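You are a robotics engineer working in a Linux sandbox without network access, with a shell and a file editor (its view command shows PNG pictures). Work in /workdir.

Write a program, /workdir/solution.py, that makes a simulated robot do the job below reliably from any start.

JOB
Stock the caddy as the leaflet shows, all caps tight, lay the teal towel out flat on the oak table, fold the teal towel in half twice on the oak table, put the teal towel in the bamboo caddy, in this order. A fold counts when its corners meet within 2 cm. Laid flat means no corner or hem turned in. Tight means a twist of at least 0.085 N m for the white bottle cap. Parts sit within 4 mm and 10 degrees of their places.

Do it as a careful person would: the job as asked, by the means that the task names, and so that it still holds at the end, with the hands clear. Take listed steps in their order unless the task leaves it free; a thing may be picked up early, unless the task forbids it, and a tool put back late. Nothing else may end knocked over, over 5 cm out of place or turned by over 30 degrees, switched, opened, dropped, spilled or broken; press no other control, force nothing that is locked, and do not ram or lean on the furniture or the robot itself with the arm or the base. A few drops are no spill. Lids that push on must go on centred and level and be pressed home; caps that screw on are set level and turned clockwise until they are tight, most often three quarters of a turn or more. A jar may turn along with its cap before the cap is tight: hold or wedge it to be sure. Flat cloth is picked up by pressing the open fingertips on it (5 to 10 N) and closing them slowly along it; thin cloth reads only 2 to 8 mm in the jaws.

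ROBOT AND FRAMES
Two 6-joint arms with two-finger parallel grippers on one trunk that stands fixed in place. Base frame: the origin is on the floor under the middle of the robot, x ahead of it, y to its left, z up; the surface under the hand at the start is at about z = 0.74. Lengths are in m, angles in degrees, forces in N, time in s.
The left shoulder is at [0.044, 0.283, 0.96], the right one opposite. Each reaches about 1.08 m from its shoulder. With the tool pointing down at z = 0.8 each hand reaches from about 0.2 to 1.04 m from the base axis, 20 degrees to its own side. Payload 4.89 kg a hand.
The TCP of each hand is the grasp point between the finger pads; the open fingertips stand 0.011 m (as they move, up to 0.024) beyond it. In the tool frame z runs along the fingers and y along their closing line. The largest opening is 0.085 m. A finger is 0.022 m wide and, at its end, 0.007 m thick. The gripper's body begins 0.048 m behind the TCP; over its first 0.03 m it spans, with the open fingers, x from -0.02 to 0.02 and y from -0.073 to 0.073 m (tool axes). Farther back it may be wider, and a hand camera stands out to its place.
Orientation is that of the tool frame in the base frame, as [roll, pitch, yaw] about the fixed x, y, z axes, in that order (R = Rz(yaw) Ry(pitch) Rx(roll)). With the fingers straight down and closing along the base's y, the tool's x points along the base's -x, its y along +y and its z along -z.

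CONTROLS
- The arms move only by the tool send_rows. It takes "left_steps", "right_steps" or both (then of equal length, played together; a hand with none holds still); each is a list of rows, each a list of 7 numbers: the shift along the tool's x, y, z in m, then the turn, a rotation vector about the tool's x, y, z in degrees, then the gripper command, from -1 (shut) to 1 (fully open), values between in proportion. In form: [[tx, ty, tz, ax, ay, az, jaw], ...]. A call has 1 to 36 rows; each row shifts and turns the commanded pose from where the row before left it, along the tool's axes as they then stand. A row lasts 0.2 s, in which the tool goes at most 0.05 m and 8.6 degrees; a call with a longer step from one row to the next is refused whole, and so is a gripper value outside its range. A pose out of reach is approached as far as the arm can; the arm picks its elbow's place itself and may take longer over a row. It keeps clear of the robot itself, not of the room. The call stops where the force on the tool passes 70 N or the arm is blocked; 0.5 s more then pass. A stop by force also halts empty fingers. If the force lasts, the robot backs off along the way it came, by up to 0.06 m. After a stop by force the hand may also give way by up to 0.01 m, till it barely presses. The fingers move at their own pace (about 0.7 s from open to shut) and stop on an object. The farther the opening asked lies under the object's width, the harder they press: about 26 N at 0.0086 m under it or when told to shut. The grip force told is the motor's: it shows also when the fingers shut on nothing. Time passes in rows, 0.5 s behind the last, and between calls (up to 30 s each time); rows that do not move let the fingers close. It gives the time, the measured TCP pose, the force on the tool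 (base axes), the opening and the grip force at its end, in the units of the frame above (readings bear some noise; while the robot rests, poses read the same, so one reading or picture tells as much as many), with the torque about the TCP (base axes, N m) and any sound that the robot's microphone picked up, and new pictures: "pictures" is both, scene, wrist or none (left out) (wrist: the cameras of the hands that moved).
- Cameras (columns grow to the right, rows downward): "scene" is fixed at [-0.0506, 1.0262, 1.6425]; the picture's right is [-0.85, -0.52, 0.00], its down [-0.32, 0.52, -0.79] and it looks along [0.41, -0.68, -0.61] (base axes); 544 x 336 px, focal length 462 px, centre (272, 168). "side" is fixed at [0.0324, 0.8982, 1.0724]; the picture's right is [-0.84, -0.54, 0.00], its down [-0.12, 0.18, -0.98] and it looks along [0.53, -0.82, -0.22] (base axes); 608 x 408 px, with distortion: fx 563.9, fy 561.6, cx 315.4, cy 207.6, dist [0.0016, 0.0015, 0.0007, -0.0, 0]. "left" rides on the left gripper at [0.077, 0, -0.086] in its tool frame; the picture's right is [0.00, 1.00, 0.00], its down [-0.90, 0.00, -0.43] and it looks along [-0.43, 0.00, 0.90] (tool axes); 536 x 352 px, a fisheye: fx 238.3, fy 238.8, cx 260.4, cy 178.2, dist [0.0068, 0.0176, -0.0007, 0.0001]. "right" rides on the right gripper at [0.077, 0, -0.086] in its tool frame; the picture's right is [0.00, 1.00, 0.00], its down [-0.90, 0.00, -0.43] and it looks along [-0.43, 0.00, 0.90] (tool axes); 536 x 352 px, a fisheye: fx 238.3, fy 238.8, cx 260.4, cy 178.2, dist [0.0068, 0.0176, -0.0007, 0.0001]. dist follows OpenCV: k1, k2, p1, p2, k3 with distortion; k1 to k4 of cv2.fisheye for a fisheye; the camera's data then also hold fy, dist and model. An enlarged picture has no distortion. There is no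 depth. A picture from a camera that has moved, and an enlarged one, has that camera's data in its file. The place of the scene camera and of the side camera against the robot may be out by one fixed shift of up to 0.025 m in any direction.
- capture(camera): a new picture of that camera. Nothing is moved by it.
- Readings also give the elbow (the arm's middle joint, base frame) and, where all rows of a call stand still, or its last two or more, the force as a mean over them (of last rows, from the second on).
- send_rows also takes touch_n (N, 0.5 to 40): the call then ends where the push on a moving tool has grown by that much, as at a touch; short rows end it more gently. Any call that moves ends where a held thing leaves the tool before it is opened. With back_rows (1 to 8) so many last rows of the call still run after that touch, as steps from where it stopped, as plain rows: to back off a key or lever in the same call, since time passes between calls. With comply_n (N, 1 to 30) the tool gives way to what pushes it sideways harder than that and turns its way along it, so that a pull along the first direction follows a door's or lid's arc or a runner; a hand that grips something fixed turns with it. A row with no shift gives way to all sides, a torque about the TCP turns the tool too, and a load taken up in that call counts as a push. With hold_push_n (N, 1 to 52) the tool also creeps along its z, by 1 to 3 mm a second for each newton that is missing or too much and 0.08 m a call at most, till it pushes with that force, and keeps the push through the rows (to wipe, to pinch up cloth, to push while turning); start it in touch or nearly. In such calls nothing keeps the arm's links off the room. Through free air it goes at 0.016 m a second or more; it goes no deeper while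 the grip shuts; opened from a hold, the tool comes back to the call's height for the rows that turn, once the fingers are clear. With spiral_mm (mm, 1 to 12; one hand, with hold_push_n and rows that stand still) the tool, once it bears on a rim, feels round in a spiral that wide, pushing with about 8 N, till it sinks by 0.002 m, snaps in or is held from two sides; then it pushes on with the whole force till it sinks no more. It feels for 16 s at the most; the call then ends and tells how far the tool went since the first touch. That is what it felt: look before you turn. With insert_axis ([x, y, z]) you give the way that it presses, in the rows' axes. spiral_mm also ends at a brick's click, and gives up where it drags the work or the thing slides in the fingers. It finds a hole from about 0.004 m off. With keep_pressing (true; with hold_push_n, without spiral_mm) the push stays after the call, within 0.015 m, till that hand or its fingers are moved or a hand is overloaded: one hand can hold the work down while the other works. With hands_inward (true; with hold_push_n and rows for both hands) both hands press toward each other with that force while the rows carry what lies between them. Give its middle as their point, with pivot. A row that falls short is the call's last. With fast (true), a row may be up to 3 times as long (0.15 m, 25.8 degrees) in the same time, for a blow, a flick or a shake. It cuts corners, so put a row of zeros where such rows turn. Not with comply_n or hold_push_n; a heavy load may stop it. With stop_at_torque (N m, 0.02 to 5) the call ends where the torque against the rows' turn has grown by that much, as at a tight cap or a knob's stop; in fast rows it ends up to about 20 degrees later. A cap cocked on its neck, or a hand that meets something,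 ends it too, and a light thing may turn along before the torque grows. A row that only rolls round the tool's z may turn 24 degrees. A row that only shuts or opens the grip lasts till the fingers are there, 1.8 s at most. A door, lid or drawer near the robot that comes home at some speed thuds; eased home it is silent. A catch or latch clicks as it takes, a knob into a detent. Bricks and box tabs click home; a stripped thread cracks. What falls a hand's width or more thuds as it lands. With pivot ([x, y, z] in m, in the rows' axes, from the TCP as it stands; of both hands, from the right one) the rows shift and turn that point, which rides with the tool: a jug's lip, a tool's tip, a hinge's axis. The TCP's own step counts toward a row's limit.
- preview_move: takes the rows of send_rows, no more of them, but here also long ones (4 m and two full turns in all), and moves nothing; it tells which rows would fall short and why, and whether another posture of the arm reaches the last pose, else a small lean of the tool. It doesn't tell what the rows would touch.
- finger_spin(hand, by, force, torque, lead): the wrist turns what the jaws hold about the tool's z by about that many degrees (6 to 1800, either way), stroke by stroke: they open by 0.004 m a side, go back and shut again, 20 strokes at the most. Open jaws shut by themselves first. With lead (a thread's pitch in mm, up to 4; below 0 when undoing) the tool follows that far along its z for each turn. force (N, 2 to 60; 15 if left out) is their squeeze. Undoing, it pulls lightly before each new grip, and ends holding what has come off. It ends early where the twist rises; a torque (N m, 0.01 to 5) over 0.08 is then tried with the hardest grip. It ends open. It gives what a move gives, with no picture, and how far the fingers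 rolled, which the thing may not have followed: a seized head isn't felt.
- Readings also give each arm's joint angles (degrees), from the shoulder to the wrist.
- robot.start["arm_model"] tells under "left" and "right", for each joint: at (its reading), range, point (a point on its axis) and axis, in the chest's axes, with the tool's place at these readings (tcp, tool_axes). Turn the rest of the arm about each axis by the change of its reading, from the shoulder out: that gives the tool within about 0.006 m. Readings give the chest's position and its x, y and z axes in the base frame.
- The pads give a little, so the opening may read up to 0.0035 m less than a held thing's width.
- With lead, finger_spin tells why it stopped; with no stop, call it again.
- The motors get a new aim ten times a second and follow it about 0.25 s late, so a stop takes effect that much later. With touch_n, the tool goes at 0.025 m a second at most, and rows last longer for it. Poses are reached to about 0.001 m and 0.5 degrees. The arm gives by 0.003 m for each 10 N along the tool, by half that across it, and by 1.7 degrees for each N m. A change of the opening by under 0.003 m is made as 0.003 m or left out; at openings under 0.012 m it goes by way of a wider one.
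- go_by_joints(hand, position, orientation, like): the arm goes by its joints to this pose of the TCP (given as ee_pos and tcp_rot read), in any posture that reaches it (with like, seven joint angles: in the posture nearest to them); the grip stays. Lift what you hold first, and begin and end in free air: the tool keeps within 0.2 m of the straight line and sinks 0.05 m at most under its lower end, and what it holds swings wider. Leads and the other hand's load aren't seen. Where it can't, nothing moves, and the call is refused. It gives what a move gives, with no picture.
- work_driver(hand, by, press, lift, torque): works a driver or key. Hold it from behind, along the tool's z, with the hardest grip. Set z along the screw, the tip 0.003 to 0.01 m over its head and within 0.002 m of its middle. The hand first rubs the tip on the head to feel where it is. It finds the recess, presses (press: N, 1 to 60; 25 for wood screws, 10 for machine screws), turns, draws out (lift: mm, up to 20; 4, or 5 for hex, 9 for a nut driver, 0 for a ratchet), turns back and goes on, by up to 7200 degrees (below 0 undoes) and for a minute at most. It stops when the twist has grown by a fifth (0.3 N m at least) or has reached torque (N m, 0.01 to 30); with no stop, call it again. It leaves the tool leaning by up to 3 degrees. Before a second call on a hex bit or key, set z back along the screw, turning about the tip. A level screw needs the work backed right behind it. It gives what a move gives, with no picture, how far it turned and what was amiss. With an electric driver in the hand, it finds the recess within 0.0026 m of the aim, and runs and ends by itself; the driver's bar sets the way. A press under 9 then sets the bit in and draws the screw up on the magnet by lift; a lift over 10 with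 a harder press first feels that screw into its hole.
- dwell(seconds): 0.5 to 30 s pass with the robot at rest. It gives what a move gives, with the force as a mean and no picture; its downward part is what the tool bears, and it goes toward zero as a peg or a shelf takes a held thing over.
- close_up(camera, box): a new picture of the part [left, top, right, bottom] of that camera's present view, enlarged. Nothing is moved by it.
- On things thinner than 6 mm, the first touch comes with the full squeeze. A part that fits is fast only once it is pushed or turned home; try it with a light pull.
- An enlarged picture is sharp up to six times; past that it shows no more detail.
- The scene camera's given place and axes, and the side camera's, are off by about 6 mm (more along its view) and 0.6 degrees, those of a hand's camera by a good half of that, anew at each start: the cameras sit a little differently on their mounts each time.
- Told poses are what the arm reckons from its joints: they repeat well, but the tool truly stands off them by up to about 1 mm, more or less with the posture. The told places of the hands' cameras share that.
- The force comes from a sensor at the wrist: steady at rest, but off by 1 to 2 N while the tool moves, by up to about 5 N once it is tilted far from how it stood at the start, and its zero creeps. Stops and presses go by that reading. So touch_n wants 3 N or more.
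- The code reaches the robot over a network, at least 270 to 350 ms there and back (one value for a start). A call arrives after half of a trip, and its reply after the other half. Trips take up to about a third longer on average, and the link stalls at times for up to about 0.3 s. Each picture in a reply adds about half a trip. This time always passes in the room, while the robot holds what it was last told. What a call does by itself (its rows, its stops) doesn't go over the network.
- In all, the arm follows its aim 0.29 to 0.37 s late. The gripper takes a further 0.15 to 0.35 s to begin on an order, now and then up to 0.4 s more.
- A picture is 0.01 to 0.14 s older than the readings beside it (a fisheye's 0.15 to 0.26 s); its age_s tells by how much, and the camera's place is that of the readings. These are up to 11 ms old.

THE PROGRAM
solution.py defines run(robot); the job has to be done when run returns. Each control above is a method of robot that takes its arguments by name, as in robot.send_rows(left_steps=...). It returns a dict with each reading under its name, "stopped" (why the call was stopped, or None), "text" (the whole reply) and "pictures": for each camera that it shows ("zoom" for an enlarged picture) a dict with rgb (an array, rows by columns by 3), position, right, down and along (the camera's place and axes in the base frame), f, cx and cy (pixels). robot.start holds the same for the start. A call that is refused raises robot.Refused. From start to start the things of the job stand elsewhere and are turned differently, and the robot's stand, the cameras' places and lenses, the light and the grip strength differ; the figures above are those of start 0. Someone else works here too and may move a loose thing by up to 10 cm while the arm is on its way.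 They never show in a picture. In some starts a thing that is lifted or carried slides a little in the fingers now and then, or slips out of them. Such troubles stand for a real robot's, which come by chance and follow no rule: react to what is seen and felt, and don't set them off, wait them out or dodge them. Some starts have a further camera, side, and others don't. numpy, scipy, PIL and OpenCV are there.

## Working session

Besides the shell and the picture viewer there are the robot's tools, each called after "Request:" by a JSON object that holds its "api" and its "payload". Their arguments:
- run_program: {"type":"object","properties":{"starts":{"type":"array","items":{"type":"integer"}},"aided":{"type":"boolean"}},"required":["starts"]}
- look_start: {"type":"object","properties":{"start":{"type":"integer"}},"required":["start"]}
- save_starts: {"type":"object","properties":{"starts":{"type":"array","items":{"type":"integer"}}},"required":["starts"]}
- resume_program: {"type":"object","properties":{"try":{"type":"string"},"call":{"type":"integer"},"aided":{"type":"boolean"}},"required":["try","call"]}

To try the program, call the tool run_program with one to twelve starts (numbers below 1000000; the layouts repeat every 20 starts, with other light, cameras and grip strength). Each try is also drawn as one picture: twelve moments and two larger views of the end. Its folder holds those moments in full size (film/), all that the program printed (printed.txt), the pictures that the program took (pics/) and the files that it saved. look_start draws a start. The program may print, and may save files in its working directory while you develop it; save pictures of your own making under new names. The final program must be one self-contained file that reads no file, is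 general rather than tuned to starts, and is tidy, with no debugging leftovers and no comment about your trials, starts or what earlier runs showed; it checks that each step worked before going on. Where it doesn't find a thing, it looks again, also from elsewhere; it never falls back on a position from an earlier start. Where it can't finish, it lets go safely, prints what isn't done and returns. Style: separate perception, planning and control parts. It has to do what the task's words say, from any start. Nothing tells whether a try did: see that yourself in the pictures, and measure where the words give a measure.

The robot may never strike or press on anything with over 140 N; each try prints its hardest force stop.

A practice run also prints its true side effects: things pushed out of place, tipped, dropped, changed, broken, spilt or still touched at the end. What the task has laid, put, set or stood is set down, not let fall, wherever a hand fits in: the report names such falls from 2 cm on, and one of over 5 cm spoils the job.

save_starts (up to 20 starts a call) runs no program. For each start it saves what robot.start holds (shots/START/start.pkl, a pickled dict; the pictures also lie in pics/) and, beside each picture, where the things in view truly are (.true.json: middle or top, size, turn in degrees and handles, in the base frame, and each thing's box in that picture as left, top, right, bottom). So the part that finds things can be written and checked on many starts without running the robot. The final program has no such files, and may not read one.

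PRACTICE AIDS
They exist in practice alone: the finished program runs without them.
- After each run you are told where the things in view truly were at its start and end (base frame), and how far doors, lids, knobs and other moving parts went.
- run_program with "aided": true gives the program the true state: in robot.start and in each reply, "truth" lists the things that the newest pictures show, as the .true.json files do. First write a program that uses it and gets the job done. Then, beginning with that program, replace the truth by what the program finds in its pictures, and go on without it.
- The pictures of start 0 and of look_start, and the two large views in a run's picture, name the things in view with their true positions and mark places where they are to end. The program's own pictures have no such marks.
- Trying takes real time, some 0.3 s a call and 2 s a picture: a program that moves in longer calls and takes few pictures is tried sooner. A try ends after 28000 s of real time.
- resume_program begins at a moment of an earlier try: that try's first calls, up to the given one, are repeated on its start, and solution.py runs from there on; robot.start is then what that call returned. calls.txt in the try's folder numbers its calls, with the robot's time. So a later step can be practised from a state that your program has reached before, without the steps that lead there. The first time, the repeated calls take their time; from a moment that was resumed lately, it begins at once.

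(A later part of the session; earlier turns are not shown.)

Request:
{"api": "run_program", "payload": {"starts": [140,141,143,149,152,153,155,158,159,150,164,177], "aided": true}}

```text
start 140: the program ran to its end; ended at 348 s after 158 calls; force stops 0; side effects: none; picture: runs/062_start140/film.png
truly, at the start (base frame, m): micellar water bottle middle [0.655, 0.315, 0.791], turned -21.0 degrees; cotton pad jar middle [0.704, 0.429, 0.773], turned -92.0 degrees; face brush middle [0.652, 0.24, 0.787], turned -131.0 degrees; white bottle cap middle [0.651, 0.1, 0.749], turned -39.0 degrees; bamboo jar lid middle [0.537, 0.36, 0.747], turned -105.0 degrees; brush cover middle [0.341, 0.321, 0.753], turned -180.0 degrees; teal towel middle [0.502, -0.344, 0.758], its own corners [[0.534, -0.282, 0.743], [0.533, -0.4, 0.743], [0.441, -0.49, 0.743], [0.466, -0.247, 0.743]], 40% lying open; oak table top [0.588, 0.03, 0.74], turned -90.0 degrees; bamboo caddy top [0.388, 0.175, 0.75], turned -90.0 degrees; leaflet middle [0.807, 0.152, 0.873], turned -89.0 degrees; bamboo caddy middle [0.428, 0.175, 0.756], turned -90.0 degrees; dust cover middle [0.553, 0.545, 0.745], turned -90.0 degrees; purple colour pan middle [0.473, 0.545, 0.745], turned -90.0 degrees; dust cover middle [0.553, 0.62, 0.745], turned -90.0 degrees
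truly, at the end (base frame, m): micellar water bottle middle [0.638, 0.302, 0.791], turned -26.0 degrees; cotton pad jar middle [0.691, 0.304, 0.768], turned -179.0 degrees; face brush middle [0.532, 0.105, 0.797], turned 177.0 degrees; white bottle cap middle [0.651, 0.1, 0.749], turned -39.0 degrees; bamboo jar lid middle [0.537, 0.36, 0.747], turned -105.0 degrees; brush cover middle [0.341, 0.321, 0.753], turned -180.0 degrees; teal towel middle [0.502, -0.344, 0.758], its own corners [[0.534, -0.282, 0.743], [0.533, -0.4, 0.743], [0.441, -0.49, 0.743], [0.466, -0.247, 0.743]], 40% lying open; oak table top [0.588, 0.03, 0.74], turned -90.0 degrees; bamboo caddy top [0.388, 0.174, 0.75], turned -90.0 degrees; hair claw middle [0.468, -0.63, 0.792], turned -20.0 degrees; purple colour pan middle [0.473, 0.545, 0.745], turned -90.0 degrees; orange colour pan middle [0.393, 0.545, 0.745], turned -90.0 degrees; cream pot middle [0.358, -0.64, 0.785], turned -90.0 degrees; dust cover middle [0.553, 0.545, 0.745], turned -90.0 degrees; dust cover middle [0.318, 0.545, 0.745], turned -90.0 degrees; pink colour pan middle [0.473, 0.62, 0.745], turned -90.0 degrees
setback: stopped in row 11 (left hand): the held thing left the tool; the commanded pose is now the measured one
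setback: a fallen part is out of reach, or hemmed in
setback: a fallen part is out of reach, or hemmed in
setback: a fallen part is out of reach, or hemmed in
setback: a fallen part is out of reach, or hemmed in
setback: a fallen part is out of reach, or hemmed in
not done: stock the caddy; lay the towel flat, fold it twice and put it in the caddy (a fallen part is out of reach, or hemmed in)

start 141: the program ran to its end; ended at 940 s after 397 calls; force stops 1, the hardest at 70 N; side effects: none; picture: runs/062_start141/film.png
truly, at the start (base frame, m): micellar water bottle middle [0.674, 0.394, 0.791], turned 44.0 degrees; cotton pad jar middle [0.508, 0.339, 0.773], turned -162.0 degrees; face brush middle [0.599, 0.128, 0.787], turned 10.0 degrees; white bottle cap middle [0.445, 0.274, 0.749], turned 81.0 degrees; bamboo jar lid middle [0.63, 0.015, 0.747], turned -172.0 degrees; brush cover middle [0.594, 0.261, 0.753], turned -71.0 degrees; teal towel middle [0.587, -0.405, 0.758], its own corners [[0.606, -0.329, 0.743], [0.616, -0.456, 0.743], [0.547, -0.552, 0.77], [0.553, -0.312, 0.743]], 37% lying open; oak table top [0.588, -0.02, 0.74], turned -90.0 degrees; bamboo caddy top [0.367, 0.104, 0.75], turned -86.0 degrees; leaflet middle [0.812, 0.083, 0.873], turned -90.0 degrees; bamboo caddy middle [0.407, 0.106, 0.756], turned -86.0 degrees; dust cover middle [0.553, 0.495, 0.745], turned -90.0 degrees
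truly, at the end (base frame, m): micellar water bottle middle [0.509, 0.179, 0.801], turned -95.0 degrees; cotton pad jar middle [0.511, 0.113, 0.783], turned 112.0 degrees; face brush middle [0.516, 0.044, 0.797], turned 14.0 degrees; white bottle cap middle [0.509, 0.179, 0.849], turned -138.0 degrees; bamboo jar lid middle [0.511, 0.113, 0.815], turned 80.0 degrees; brush cover middle [0.516, 0.044, 0.839], turned -68.0 degrees; teal towel middle [0.366, 0.105, 0.762], its own corners [[0.291, 0.17, 0.753], [0.292, 0.17, 0.768], [0.297, 0.178, 0.765], [0.298, 0.178, 0.759]], 26% lying open; oak table top [0.588, -0.02, 0.74], turned -90.0 degrees; bamboo caddy top [0.367, 0.104, 0.75], turned -86.0 degrees; purple colour pan middle [0.473, 0.495, 0.745], turned -90.0 degrees; orange colour pan middle [0.393, 0.495, 0.745], turned -90.0 degrees; dust cover middle [0.553, 0.495, 0.745], turned -90.0 degrees; pink colour pan middle [0.473, 0.57, 0.745], turned -90.0 degrees; dust cover middle [0.318, 0.495, 0.745], turned -90.0 degrees; red colour pan middle [0.393, 0.57, 0.745], turned -90.0 degrees; hair claw middle [0.468, -0.68, 0.792], turned -20.0 degrees
setback: forced redo folded towel in the tray
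setback: the towel is not in the fingers
setback: a pose was out of reach
setback: a pose was out of reach
setback: stopped in row 2 (left hand): the force on the tool passed its limit at 70 N (the readings are from after the stop) (hand on the other arm); the commanded pose is now the measured one
done

start 143: the program ran to its end; ended at 1625 s after 660 calls; force stops 0; side effects: none; picture: runs/062_start143/film.png
truly, at the start (base frame, m): micellar water bottle middle [0.475, 0.453, 0.791], turned 126.0 degrees; cotton pad jar middle [0.624, 0.426, 0.773], turned -106.0 degrees; face brush middle [0.73, 0.29, 0.787], turned -58.0 degrees; white bottle cap middle [0.554, 0.438, 0.749], turned 43.0 degrees; bamboo jar lid middle [0.716, 0.421, 0.747], turned -23.0 degrees; brush cover middle [0.73, 0.145, 0.753], turned -118.0 degrees; teal towel middle [0.629, -0.336, 0.759], its own corners [[0.657, -0.256, 0.743], [0.651, -0.38, 0.743], [0.59, -0.483, 0.765], [0.593, -0.241, 0.743]], 36% lying open; oak table top [0.688, 0.08, 0.74], turned -90.0 degrees; bamboo caddy top [0.488, 0.225, 0.75], turned -90.0 degrees; bamboo caddy middle [0.528, 0.225, 0.756], turned -90.0 degrees; dust cover middle [0.653, 0.595, 0.745], turned -90.0 degrees; purple colour pan middle [0.573, 0.595, 0.745], turned -90.0 degrees; orange colour pan middle [0.493, 0.595, 0.745], turned -90.0 degrees; leaflet middle [0.899, 0.211, 0.873], turned -89.0 degrees; dust cover middle [0.653, 0.67, 0.745], turned -90.0 degrees; pink colour pan middle [0.573, 0.67, 0.745], turned -90.0 degrees
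truly, at the end (base frame, m): micellar water bottle middle [0.633, 0.292, 0.801], turned 162.0 degrees; cotton pad jar middle [0.632, 0.224, 0.783], turned 164.0 degrees; face brush middle [0.634, 0.155, 0.797], turned -58.0 degrees; white bottle cap middle [0.633, 0.292, 0.849], turned 176.0 degrees; bamboo jar lid middle [0.632, 0.224, 0.815], turned 67.0 degrees; brush cover middle [0.634, 0.155, 0.839], turned -156.0 degrees; teal towel middle [0.486, 0.226, 0.762], its own corners [[0.408, 0.293, 0.765], [0.41, 0.291, 0.759], [0.418, 0.291, 0.753], [0.415, 0.288, 0.771]], 26% lying open; oak table top [0.688, 0.08, 0.74], turned -90.0 degrees; bamboo caddy top [0.488, 0.225, 0.75], turned -90.0 degrees; cream pot middle [0.458, -0.59, 0.785], turned -90.0 degrees; hair claw middle [0.568, -0.58, 0.792], turned -20.0 degrees; folded blue shorts middle [0.519, -0.645, 0.764], turned -89.0 degrees; orange colour pan middle [0.493, 0.595, 0.745], turned -90.0 degrees; dust cover middle [0.418, 0.595, 0.745], turned -90.0 degrees; folded purple shorts middle [0.511, -0.648, 0.748], turned -91.0 degrees; bamboo caddy middle [0.528, 0.225, 0.756], turned -90.0 degrees
setback: the corners of the second fold lie too far apart
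setback: forced redo folded towel in the tray
setback: the second fold is not neat
done

start 149: the program ran to its end; ended at 1827 s after 736 calls; force stops 0; side effects: none; picture: runs/062_start149/film.png
truly, at the start (base frame, m): micellar water bottle middle [0.326, 0.535, 0.791], turned 147.0 degrees; cotton pad jar middle [0.565, 0.067, 0.773], turned 163.0 degrees; face brush middle [0.491, 0.446, 0.787], turned 22.0 degrees; white bottle cap middle [0.411, 0.519, 0.749], turned 2.0 degrees; bamboo jar lid middle [0.531, 0.554, 0.747], turned 61.0 degrees; brush cover middle [0.615, 0.331, 0.753], turned -70.0 degrees; teal towel middle [0.531, -0.326, 0.76], its own corners [[0.543, -0.241, 0.743], [0.578, -0.367, 0.742], [0.569, -0.405, 0.782], [0.444, -0.23, 0.743]], 34% lying open; oak table top [0.588, 0.13, 0.74], turned -90.0 degrees; bamboo caddy top [0.388, 0.275, 0.75], turned -90.0 degrees; bamboo caddy middle [0.428, 0.275, 0.756], turned -90.0 degrees; purple colour pan middle [0.473, 0.645, 0.745], turned -90.0 degrees; leaflet middle [0.82, 0.349, 0.873], turned -90.0 degrees; dust cover middle [0.553, 0.645, 0.745], turned -90.0 degrees; orange colour pan middle [0.393, 0.645, 0.745], turned -90.0 degrees; dust cover middle [0.318, 0.645, 0.745], turned -90.0 degrees; pink colour pan middle [0.473, 0.72, 0.745], turned -90.0 degrees
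truly, at the end (base frame, m): micellar water bottle middle [0.534, 0.343, 0.801], turned 32.0 degrees; cotton pad jar middle [0.533, 0.276, 0.783], turned 73.0 degrees; face brush middle [0.533, 0.206, 0.797], turned 22.0 degrees; white bottle cap middle [0.534, 0.343, 0.849], turned 162.0 degrees; bamboo jar lid middle [0.533, 0.276, 0.815], turned -44.0 degrees; brush cover middle [0.533, 0.206, 0.839], turned -108.0 degrees; teal towel middle [0.387, 0.276, 0.762], its own corners [[0.32, 0.346, 0.753], [0.318, 0.341, 0.77], [0.317, 0.353, 0.764], [0.321, 0.353, 0.759]], 26% lying open; oak table top [0.588, 0.13, 0.74], turned -90.0 degrees; bamboo caddy top [0.388, 0.275, 0.75], turned -90.0 degrees; hair claw middle [0.468, -0.53, 0.792], turned -20.0 degrees; cream pot middle [0.358, -0.54, 0.785], turned -90.0 degrees; folded blue shorts middle [0.419, -0.595, 0.764], turned -89.0 degrees; folded purple shorts middle [0.411, -0.598, 0.748], turned -91.0 degrees; bamboo caddy middle [0.428, 0.275, 0.756], turned -90.0 degrees; yellow dish middle [0.623, -0.52, 0.751], turned -90.0 degrees; purple colour pan middle [0.473, 0.645, 0.745], turned -90.0 degrees
setback: the second fold is not neat
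setback: the corners of the second fold lie too far apart
setback: the towel is not in the fingers
setback: forced redo folded towel in the tray
setback: the corners of the second fold lie too far apart
done

start 152: the program ran to its end; ended at 1670 s after 678 calls; force stops 0; side effects: none; picture: runs/062_start152/film.png
truly, at the start (base frame, m): micellar water bottle middle [0.43, 0.517, 0.791], turned 133.0 degrees; cotton pad jar middle [0.286, 0.494, 0.773], turned 103.0 degrees; face brush middle [0.352, 0.486, 0.787], turned -170.0 degrees; white bottle cap middle [0.605, 0.467, 0.749], turned -53.0 degrees; bamboo jar lid middle [0.601, 0.276, 0.747], turned 114.0 degrees; brush cover middle [0.508, 0.451, 0.753], turned -149.0 degrees; teal towel middle [0.49, -0.3, 0.758], its own corners [[0.51, -0.215, 0.743], [0.539, -0.342, 0.742], [0.477, -0.433, 0.785], [0.399, -0.198, 0.743]], 40% lying open; oak table top [0.538, 0.13, 0.74], turned -90.0 degrees; bamboo caddy top [0.338, 0.275, 0.75], turned -90.0 degrees; bamboo caddy middle [0.378, 0.275, 0.756], turned -90.0 degrees; purple colour pan middle [0.423, 0.645, 0.745], turned -90.0 degrees; dust cover middle [0.503, 0.645, 0.745], turned -90.0 degrees; orange colour pan middle [0.343, 0.645, 0.745], turned -90.0 degrees; leaflet middle [0.767, 0.248, 0.873], turned -87.0 degrees; pink colour pan middle [0.423, 0.72, 0.745], turned -90.0 degrees; dust cover middle [0.268, 0.645, 0.745], turned -90.0 degrees
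truly, at the end (base frame, m): micellar water bottle middle [0.485, 0.341, 0.801], turned 138.0 degrees; cotton pad jar middle [0.484, 0.276, 0.783], turned -1.0 degrees; face brush middle [0.484, 0.206, 0.797], turned -170.0 degrees; white bottle cap middle [0.485, 0.341, 0.849], turned 49.0 degrees; bamboo jar lid middle [0.484, 0.276, 0.815], turned -12.0 degrees; brush cover middle [0.484, 0.206, 0.839], turned -148.0 degrees; teal towel middle [0.335, 0.285, 0.762], its own corners [[0.269, 0.362, 0.76], [0.272, 0.366, 0.765], [0.266, 0.351, 0.772], [0.273, 0.356, 0.754]], 27% lying open; oak table top [0.538, 0.13, 0.74], turned -90.0 degrees; bamboo caddy top [0.338, 0.275, 0.75], turned -90.0 degrees; hair claw middle [0.418, -0.53, 0.792], turned -20.0 degrees; cream pot middle [0.308, -0.54, 0.785], turned -90.0 degrees; folded blue shorts middle [0.369, -0.595, 0.764], turned -89.0 degrees; bamboo caddy middle [0.378, 0.275, 0.756], turned -90.0 degrees; yellow dish middle [0.573, -0.52, 0.751], turned -90.0 degrees; folded purple shorts middle [0.362, -0.598, 0.748], turned -91.0 degrees; purple colour pan middle [0.423, 0.645, 0.745], turned -90.0 degrees
setback: forced redo folded towel in the tray
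setback: the second fold is not neat
done

start 153: the program ran to its end; ended at 1439 s after 569 calls; force stops 0; side effects: none; picture: runs/062_start153/film.png
truly, at the start (base frame, m): micellar water bottle middle [0.375, 0.412, 0.791], turned -90.0 degrees; cotton pad jar middle [0.524, 0.446, 0.773], turned -149.0 degrees; face brush middle [0.66, 0.207, 0.787], turned -68.0 degrees; white bottle cap middle [0.715, 0.348, 0.749], turned -73.0 degrees; bamboo jar lid middle [0.685, 0.417, 0.747], turned 91.0 degrees; brush cover middle [0.727, 0.283, 0.753], turned 7.0 degrees; teal towel middle [0.599, -0.371, 0.759], its own corners [[0.597, -0.296, 0.743], [0.652, -0.407, 0.742], [0.651, -0.484, 0.782], [0.472, -0.309, 0.744]], 37% lying open; oak table top [0.638, 0.08, 0.74], turned -90.0 degrees; bamboo caddy top [0.438, 0.225, 0.75], turned -90.0 degrees; leaflet middle [0.86, 0.273, 0.873], turned -91.0 degrees; bamboo caddy middle [0.478, 0.225, 0.756], turned -90.0 degrees; dust cover middle [0.603, 0.595, 0.745], turned -90.0 degrees; purple colour pan middle [0.523, 0.595, 0.745], turned -90.0 degrees
truly, at the end (base frame, m): micellar water bottle middle [0.585, 0.29, 0.801], turned -21.0 degrees; cotton pad jar middle [0.584, 0.224, 0.783], turned 121.0 degrees; face brush middle [0.584, 0.155, 0.797], turned -67.0 degrees; white bottle cap middle [0.585, 0.29, 0.849], turned 93.0 degrees; bamboo jar lid middle [0.584, 0.224, 0.815], turned -165.0 degrees; brush cover middle [0.584, 0.155, 0.839], turned -1.0 degrees; teal towel middle [0.436, 0.229, 0.762], its own corners [[0.363, 0.294, 0.773], [0.371, 0.306, 0.765], [0.368, 0.302, 0.76], [0.367, 0.297, 0.755]], 26% lying open; oak table top [0.638, 0.08, 0.74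], turned -90.0 degrees; bamboo caddy top [0.438, 0.225, 0.75], turned -90.0 degrees; hair claw middle [0.518, -0.58, 0.792], turned -20.0 degrees; cream pot middle [0.408, -0.59, 0.785], turned -90.0 degrees; folded blue shorts middle [0.469, -0.645, 0.764], turned -89.0 degrees; folded purple shorts middle [0.461, -0.648, 0.748], turned -91.0 degrees; orange colour pan middle [0.443, 0.595, 0.745], turned -90.0 degrees; purple colour pan middle [0.523, 0.595, 0.745], turned -90.0 degrees; bamboo caddy middle [0.478, 0.225, 0.756], turned -90.0 degrees
setback: forced redo folded towel in the tray
setback: the corners of the second fold lie too far apart
done

start 155: the program ran to its end; ended at 1001 s after 413 calls; force stops 0; side effects: none; picture: runs/062_start155/film.png
truly, at the start (base frame, m): micellar water bottle middle [0.344, 0.355, 0.791], turned 87.0 degrees; cotton pad jar middle [0.586, 0.43, 0.773], turned 80.0 degrees; face brush middle [0.656, 0.235, 0.787], turned 137.0 degrees; white bottle cap middle [0.465, 0.397, 0.749], turned 44.0 degrees; bamboo jar lid middle [0.652, 0.323, 0.747], turned 17.0 degrees; brush cover middle [0.582, 0.327, 0.753], turned -1.0 degrees; teal towel middle [0.551, -0.411, 0.761], its own corners [[0.591, -0.33, 0.743], [0.6, -0.451, 0.743], [0.568, -0.541, 0.792], [0.451, -0.325, 0.743]], 36% lying open; oak table top [0.588, 0.03, 0.74], turned -90.0 degrees; bamboo caddy top [0.388, 0.175, 0.75], turned -90.0 degrees; leaflet middle [0.811, 0.181, 0.873], turned -92.0 degrees; bamboo caddy middle [0.428, 0.175, 0.756], turned -90.0 degrees; dust cover middle [0.553, 0.545, 0.745], turned -90.0 degrees; purple colour pan middle [0.473, 0.545, 0.745], turned -90.0 degrees; dust cover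 middle [0.553, 0.62, 0.745], turned -90.0 degrees
truly, at the end (base frame, m): micellar water bottle middle [0.533, 0.242, 0.801], turned 96.0 degrees; cotton pad jar middle [0.534, 0.176, 0.783], turned -32.0 degrees; face brush middle [0.534, 0.106, 0.797], turned 136.0 degrees; white bottle cap middle [0.533, 0.242, 0.849], turned 143.0 degrees; bamboo jar lid middle [0.534, 0.176, 0.815], turned -74.0 degrees; brush cover middle [0.534, 0.106, 0.839], turned -24.0 degrees; teal towel middle [0.386, 0.184, 0.762], its own corners [[0.315, 0.241, 0.773], [0.317, 0.252, 0.771], [0.312, 0.257, 0.759], [0.314, 0.249, 0.753]], 27% lying open; oak table top [0.588, 0.03, 0.74], turned -90.0 degrees; bamboo caddy top [0.388, 0.175, 0.75], turned -90.0 degrees; hair claw middle [0.468, -0.63, 0.792], turned -20.0 degrees; purple colour pan middle [0.473, 0.545, 0.745], turned -90.0 degrees; orange colour pan middle [0.393, 0.545, 0.745], turned -90.0 degrees; cream pot middle [0.358, -0.64, 0.785], turned -90.0 degrees; dust cover middle [0.553, 0.545, 0.745], turned -90.0 degrees; dust cover middle [0.318, 0.545, 0.745], turned -90.0 degrees; pink colour pan middle [0.473, 0.62, 0.745], turned -90.0 degrees
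setback: forced redo second fold
setback: the towel is not in the fingers
setback: the towel is not in the fingers
done

start 158: the program ran to its end; ended at 946 s after 408 calls; force stops 0; side effects: none; picture: runs/062_start158/film.png
truly, at the start (base frame, m): micellar water bottle middle [0.407, 0.377, 0.791], turned -91.0 degrees; cotton pad jar middle [0.54, 0.512, 0.773], turned -172.0 degrees; face brush middle [0.66, 0.055, 0.787], turned 75.0 degrees; white bottle cap middle [0.328, 0.431, 0.749], turned 76.0 degrees; bamboo jar lid middle [0.534, 0.404, 0.747], turned -107.0 degrees; brush cover middle [0.661, 0.369, 0.753], turned -18.0 degrees; teal towel middle [0.627, -0.331, 0.759], its own corners [[0.651, -0.245, 0.743], [0.668, -0.375, 0.743], [0.604, -0.476, 0.776], [0.591, -0.246, 0.743]], 36% lying open; oak table top [0.638, 0.08, 0.74], turned -90.0 degrees; bamboo caddy top [0.438, 0.225, 0.75], turned -90.0 degrees; bamboo caddy middle [0.478, 0.225, 0.756], turned -90.0 degrees; dust cover middle [0.603, 0.595, 0.745], turned -90.0 degrees; purple colour pan middle [0.523, 0.595, 0.745], turned -90.0 degrees; orange colour pan middle [0.443, 0.595, 0.745], turned -90.0 degrees; leaflet middle [0.864, 0.228, 0.873], turned -90.0 degrees; dust cover middle [0.603, 0.67, 0.745], turned -90.0 degrees; pink colour pan middle [0.523, 0.67, 0.745], turned -90.0 degrees
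truly, at the end (base frame, m): micellar water bottle middle [0.585, 0.29, 0.801], turned 161.0 degrees; cotton pad jar middle [0.583, 0.224, 0.783], turned -67.0 degrees; face brush middle [0.584, 0.155, 0.797], turned 75.0 degrees; white bottle cap middle [0.585, 0.29, 0.849], turned -60.0 degrees; bamboo jar lid middle [0.583, 0.224, 0.815], turned 163.0 degrees; brush cover middle [0.584, 0.155, 0.839], turned -18.0 degrees; teal towel middle [0.437, 0.231, 0.762], its own corners [[0.366, 0.291, 0.771], [0.364, 0.309, 0.767], [0.368, 0.306, 0.758], [0.38, 0.304, 0.753]], 27% lying open; oak table top [0.638, 0.08, 0.74], turned -90.0 degrees; bamboo caddy top [0.438, 0.225, 0.75], turned -90.0 degrees; hair claw middle [0.518, -0.58, 0.792], turned -20.0 degrees; cream pot middle [0.408, -0.59, 0.785], turned -90.0 degrees; folded blue shorts middle [0.469, -0.645, 0.764], turned -89.0 degrees; orange colour pan middle [0.443, 0.595, 0.745], turned -90.0 degrees; folded purple shorts middle [0.461, -0.648, 0.748], turned -91.0 degrees; purple colour pan middle [0.523, 0.595, 0.745], turned -90.0 degrees; bamboo caddy middle [0.478, 0.225, 0.756], turned -90.0 degrees
setback: forced redo second fold
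setback: the towel is not in the fingers
done

start 159: the program ran to its end; ended at 848 s after 364 calls; force stops 0; side effects: none; picture: runs/062_start159/film.png
truly, at the start (base frame, m): micellar water bottle middle [0.303, 0.336, 0.791], turned 69.0 degrees; cotton pad jar middle [0.596, 0.365, 0.773], turned 28.0 degrees; face brush middle [0.663, 0.206, 0.787], turned -130.0 degrees; white bottle cap middle [0.345, 0.413, 0.749], turned -25.0 degrees; bamboo jar lid middle [0.473, 0.365, 0.747], turned 118.0 degrees; brush cover middle [0.657, 0.269, 0.753], turned -37.0 degrees; teal towel middle [0.551, -0.383, 0.76], its own corners [[0.572, -0.296, 0.743], [0.595, -0.427, 0.742], [0.55, -0.436, 0.779], [0.476, -0.276, 0.743]], 35% lying open; oak table top [0.588, 0.08, 0.74], turned -90.0 degrees; bamboo caddy top [0.501, 0.099, 0.75], turned 10.0 degrees; bamboo caddy middle [0.494, 0.138, 0.756], turned 10.0 degrees; leaflet middle [0.817, 0.22, 0.873], turned -90.0 degrees
truly, at the end (base frame, m): micellar water bottle middle [0.413, 0.23, 0.801], turned 101.0 degrees; cotton pad jar middle [0.477, 0.241, 0.783], turned 16.0 degrees; face brush middle [0.545, 0.254, 0.797], turned -121.0 degrees; white bottle cap middle [0.413, 0.23, 0.849], turned 156.0 degrees; bamboo jar lid middle [0.477, 0.241, 0.815], turned 128.0 degrees; brush cover middle [0.545, 0.254, 0.839], turned 3.0 degrees; teal towel middle [0.498, 0.095, 0.762], its own corners [[0.442, 0.005, 0.757], [0.447, 0.018, 0.753], [0.459, 0.013, 0.772], [0.45, 0.004, 0.762]], 28% lying open; oak table top [0.588, 0.08, 0.74], turned -90.0 degrees; bamboo caddy top [0.501, 0.099, 0.75], turned 10.0 degrees; hair claw middle [0.468, -0.58, 0.792], turned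 -20.0 degrees; cream pot middle [0.358, -0.59, 0.785], turned -90.0 degrees; folded blue shorts middle [0.419, -0.645, 0.764], turned -89.0 degrees; folded purple shorts middle [0.412, -0.648, 0.748], turned -91.0 degrees; purple colour pan middle [0.473, 0.595, 0.745], turned -90.0 degrees; orange colour pan middle [0.393, 0.595, 0.745], turned -90.0 degrees; yellow dish middle [0.623, -0.57, 0.751], turned -90.0 degrees
setback: forced redo folded towel in the tray
done

start 150: the program ran to its end; ended at 3504 s after 1456 calls; force stops 0; side effects: spa towel on the floor; picture: runs/062_start150/film.png
truly, at the start (base frame, m): micellar water bottle middle [0.477, 0.394, 0.791], turned -102.0 degrees; cotton pad jar middle [0.715, -0.067, 0.773], turned -40.0 degrees; face brush middle [0.787, 0.24, 0.787], turned 161.0 degrees; white bottle cap middle [0.631, 0.264, 0.749], turned 10.0 degrees; bamboo jar lid middle [0.547, 0.319, 0.747], turned -6.0 degrees; brush cover middle [0.766, 0.176, 0.753], turned -117.0 degrees; teal towel middle [0.674, -0.472, 0.761], its own corners [[0.691, -0.409, 0.743], [0.708, -0.527, 0.743], [0.641, -0.582, 0.796], [0.631, -0.37, 0.743]], 35% lying open; oak table top [0.738, -0.02, 0.74], turned -90.0 degrees; bamboo caddy top [0.538, 0.125, 0.75], turned -90.0 degrees; bamboo caddy middle [0.578, 0.125, 0.756], turned -90.0 degrees; orange colour pan middle [0.543, 0.495, 0.745], turned -90.0 degrees; purple colour pan middle [0.623, 0.495, 0.745], turned -90.0 degrees; dust cover middle [0.468, 0.495, 0.745], turned -90.0 degrees; dust cover middle [0.703, 0.495, 0.745], turned -90.0 degrees; red colour pan middle [0.543, 0.57, 0.745], turned -90.0 degrees; pink colour pan middle [0.623, 0.57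, 0.745], turned -90.0 degrees
truly, at the end (base frame, m): micellar water bottle middle [0.685, 0.191, 0.801], turned -81.0 degrees; cotton pad jar middle [0.683, 0.124, 0.783], turned -133.0 degrees; face brush middle [0.683, 0.056, 0.797], turned 160.0 degrees; white bottle cap middle [0.685, 0.191, 0.849], turned -148.0 degrees; bamboo jar lid middle [0.683, 0.124, 0.815], turned 83.0 degrees; brush cover middle [0.683, 0.056, 0.839], turned -154.0 degrees; teal towel middle [0.334, -0.096, 0.014], its own corners [[0.379, -0.012, 0.003], [0.221, -0.162, 0.035], [0.461, -0.107, 0.009], [0.482, -0.136, 0.003]], 40% lying open; oak table top [0.738, -0.02, 0.74], turned -90.0 degrees; bamboo caddy top [0.538, 0.125, 0.75], turned -90.0 degrees; dust cover middle [0.468, 0.495, 0.745], turned -90.0 degrees; orange colour pan middle [0.543, 0.495, 0.745], turned -90.0 degrees; dust cover middle [0.468, 0.57, 0.745], turned -90.0 degrees; red colour pan middle [0.543, 0.57, 0.745], turned -90.0 degrees; purple colour pan middle [0.623, 0.495, 0.745], turned -90.0 degrees; cream pot middle [0.508, -0.69, 0.785], turned -90.0 degrees; pink colour pan middle [0.623, 0.57, 0.745], turned -90.0 degrees
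fingers
setback: the towel is not in the fingers
setback: the towel is not in the fingers
setback: the towel is not in the fingers
setback: the towel is not in the fingers
setback: the towel is not in the fingers
setback: the towel is not in the fingers
setback: the towel is not in the fingers
setback: the towel did not come to lie flat
setback: the towel is not in the fingers
setback: the towel is not in the fingers
setback: the towel is not in the fingers
setback: the towel is not in the fingers
setback: the towel is not in the fingers
setback: the towel is not in the fingers
setback: the towel is not in the fingers
setback: the towel is not in the fingers
setback: the towel is not in the fingers
setback: the towel is not in the fingers
setback: the towel is not in the fingers
setback: the towel is not in the fingers
setback: the towel is not in the fingers
setback: the towel is not in the fingers
setback: the towel is not in the fingers
setback: the towel is not in the fingers
setback: the towel is not in the fingers
setback: the towel is not in the fingers
setback: the towel is not in the fingers
setback: the towel is not in the fingers
setback: the towel is not in the fingers
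setback: the towel is not in the fingers
setback: the towel is not in the fingers
setback: the towel is not in the fingers
setback: the towel did not come to lie flat
setback: the towel is not in the fingers
setback: the towel is not in the fingers
setback: the towel is not in the fingers
setback: the towel is not in the fingers
setback: the towel is not in the fingers
setback: the towel is not in the fingers
setback: the towel is not in the fingers
setback: the towel is not in the fingers
setback: the towel is not in the fingers
setback: the towel is not in the fingers
setback: the towel is not in the fingers
setback: the towel is not in the fingers
setback: the towel is not in the fingers
setback: the towel is not in the fingers
setback: the towel is not in the fingers
setback: the towel is not in the fingers
setback: the towel is not in the fingers
setback: the towel is not in the fingers
setback: the towel is not in the fingers
setback: the towel is not in the fingers
setback: the towel is not in the fingers
setback: the towel is not in the fingers
setback: the towel is not in the fingers
setback: the towel is not in the fingers
setback: the towel did not come to lie flat
not done: lay the towel flat, fold it twice and put it in the caddy (the towel did not come to lie flat)

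start 164: the program ran to its end; ended at 962 s after 398 calls; force stops 0; side effects: none; picture: runs/062_start164/film.png
truly, at the start (base frame, m): micellar water bottle middle [0.486, 0.394, 0.791], turned 164.0 degrees; cotton pad jar middle [0.496, 0.274, 0.773], turned -118.0 degrees; face brush middle [0.57, 0.281, 0.787], turned 118.0 degrees; white bottle cap middle [0.371, 0.276, 0.749], turned 45.0 degrees; bamboo jar lid middle [0.586, 0.38, 0.747], turned -142.0 degrees; brush cover middle [0.674, 0.131, 0.753], turned -154.0 degrees; teal towel middle [0.573, -0.402, 0.759], its own corners [[0.589, -0.326, 0.743], [0.619, -0.45, 0.743], [0.557, -0.569, 0.745], [0.522, -0.328, 0.743]], 40% lying open; oak table top [0.638, -0.02, 0.74], turned -90.0 degrees; bamboo caddy top [0.5, 0.017, 0.75], turned -6.0 degrees; bamboo caddy middle [0.505, 0.057, 0.756], turned -6.0 degrees; leaflet middle [0.844, 0.08, 0.873], turned -86.0 degrees; purple colour pan middle [0.523, 0.495, 0.745], turned -90.0 degrees; dust cover middle [0.603, 0.495, 0.745], turned -90.0 degrees; orange colour pan middle [0.443, 0.495, 0.745], turned -90.0 degrees
truly, at the end (base frame, m): micellar water bottle middle [0.451, 0.168, 0.801], turned 145.0 degrees; cotton pad jar middle [0.515, 0.161, 0.783], turned -61.0 degrees; face brush middle [0.584, 0.153, 0.797], turned 112.0 degrees; white bottle cap middle [0.451, 0.168, 0.849], turned -151.0 degrees; bamboo jar lid middle [0.515, 0.161, 0.815], turned -148.0 degrees; brush cover middle [0.584, 0.153, 0.839], turned 171.0 degrees; teal towel middle [0.497, 0.014, 0.762], its own corners [[0.421, -0.05, 0.755], [0.423, -0.043, 0.771], [0.415, -0.043, 0.765], [0.417, -0.044, 0.759]], 26% lying open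; oak table top [0.638, -0.02, 0.74], turned -90.0 degrees; bamboo caddy top [0.501, 0.017, 0.75], turned -6.0 degrees; orange colour pan middle [0.443, 0.495, 0.745], turned -90.0 degrees; purple colour pan middle [0.523, 0.495, 0.745], turned -90.0 degrees; dust cover middle [0.368, 0.495, 0.745], turned -90.0 degrees; red colour pan middle [0.443, 0.57, 0.745], turned -90.0 degrees; pink colour pan middle [0.523, 0.57, 0.745], turned -90.0 degrees; dust cover middle [0.603, 0.495, 0.745], turned -90.0 degrees; dust cover middle [0.368, 0.57, 0.745], turned -90.0 degrees
setback: forced redo folded towel in the tray
done

start 177: the program ran to its end; ended at 1208 s after 501 calls; force stops 0; side effects: none; picture: runs/062_start177/film.png
truly, at the start (base frame, m): micellar water bottle middle [0.257, 0.282, 0.791], turned 112.0 degrees; cotton pad jar middle [0.365, 0.334, 0.773], turned 167.0 degrees; face brush middle [0.621, 0.024, 0.787], turned -167.0 degrees; white bottle cap middle [0.614, 0.223, 0.749], turned 100.0 degrees; bamboo jar lid middle [0.606, 0.364, 0.747], turned 9.0 degrees; brush cover middle [0.612, 0.088, 0.753], turned -84.0 degrees; teal towel middle [0.463, -0.459, 0.759], its own corners [[0.498, -0.397, 0.743], [0.488, -0.521, 0.742], [0.44, -0.585, 0.776], [0.422, -0.372, 0.743]], 38% lying open; oak table top [0.538, -0.02, 0.74], turned -90.0 degrees; bamboo caddy top [0.433, 0.008, 0.75], turned 9.0 degrees; leaflet middle [0.767, 0.12, 0.873], turned -90.0 degrees; bamboo caddy middle [0.427, 0.047, 0.756], turned 9.0 degrees
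truly, at the end (base frame, m): micellar water bottle middle [0.347, 0.14, 0.801], turned 109.0 degrees; cotton pad jar middle [0.411, 0.151, 0.783], turned 177.0 degrees; face brush middle [0.481, 0.162, 0.797], turned -159.0 degrees; white bottle cap middle [0.347, 0.141, 0.849], turned -123.0 degrees; bamboo jar lid middle [0.411, 0.151, 0.815], turned 18.0 degrees; brush cover middle [0.481, 0.162, 0.839], turned -74.0 degrees; teal towel middle [0.429, 0.004, 0.762], its own corners [[0.378, -0.077, 0.772], [0.364, -0.076, 0.765], [0.369, -0.075, 0.76], [0.375, -0.076, 0.755]], 26% lying open; oak table top [0.538, -0.02, 0.74], turned -90.0 degrees; bamboo caddy top [0.433, 0.008, 0.75], turned 9.0 degrees; purple colour pan middle [0.423, 0.495, 0.745], turned -90.0 degrees; dust cover middle [0.503, 0.495, 0.745], turned -90.0 degrees; orange colour pan middle [0.343, 0.495, 0.745], turned -90.0 degrees; pink colour pan middle [0.423, 0.57, 0.745], turned -90.0 degrees; dust cover middle [0.503, 0.57, 0.745], turned -90.0 degrees; hair claw middle [0.418, -0.68, 0.792], turned -20.0 degrees; red colour pan middle [0.343, 0.57, 0.745], turned -90.0 degrees
setback: forced redo folded towel in the tray
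setback: the towel is not in the fingers
done
```

```bash
cd /workdir; ls; wc -l src/*; cat mk.sh; ls runs | tail -15
```

```text
an1.py
an2.py
build.sh
bx.py
cal.py
cal2.py
d2.py
dd.py
dev
dl.py
e1.py
e10.py
e11.py
e12.py
e2.py
e3.py
e4.py
e5.py
e6.py
e7.py
e8.py
e9.py
ev.py
fe.py
fe2.py
fl.py
gauge.pkl
gg.py
gg2.py
gg3.py
j1.py
l1.py
l2.py
l3.py
lg.sh
lib.py
log.txt
lv.py
mk.sh
mksc.py
mont.py
mounts.pkl
o01.png
o02.png
o03.png
o04.png
o05.png
o06.png
om.py
om2.py
om3.py
par.py
par2.py
pics
pv.py
runs
rv.sh
sc.py
sc2.py
sc3.py
scenes.pkl
shots
solution.py
solution_059.py
src
src_055
src_058
st.sh
start0
sv.py
t1.py
tr.py
tr2.py
v
vw.py
xv.sh
zs.py
   241 src/a_head.py
   224 src/b_see.py
   137 src/c_parts.py
   116 src/c_partz.py
    43 src/d_table.py
   166 src/e_towel.py
   203 src/f_plan.py
   241 src/g_towel.py
   137 src/h_ctrl.py
   504 src/i_stock.py
   288 src/j_towel.py
    30 src/k_run.py
  2330 total
#!/bin/bash
# src/*.py + given dev files -> solution.py
cd /workdir; for f in src/*.py "${@/#/dev/}"; do cat $f; echo; echo; done | python3 -c "
import sys,re; print(re.sub(r'\n{4,}','\n\n\n',sys.stdin.read()).rstrip())" > solution.py; python3 -c "import solution"
061_start145
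061_start147
061_start148
062_start140
062_start141
062_start143
062_start149
062_start150
062_start152
062_start153
062_start155
062_start158
062_start159
062_start164
062_start177
```

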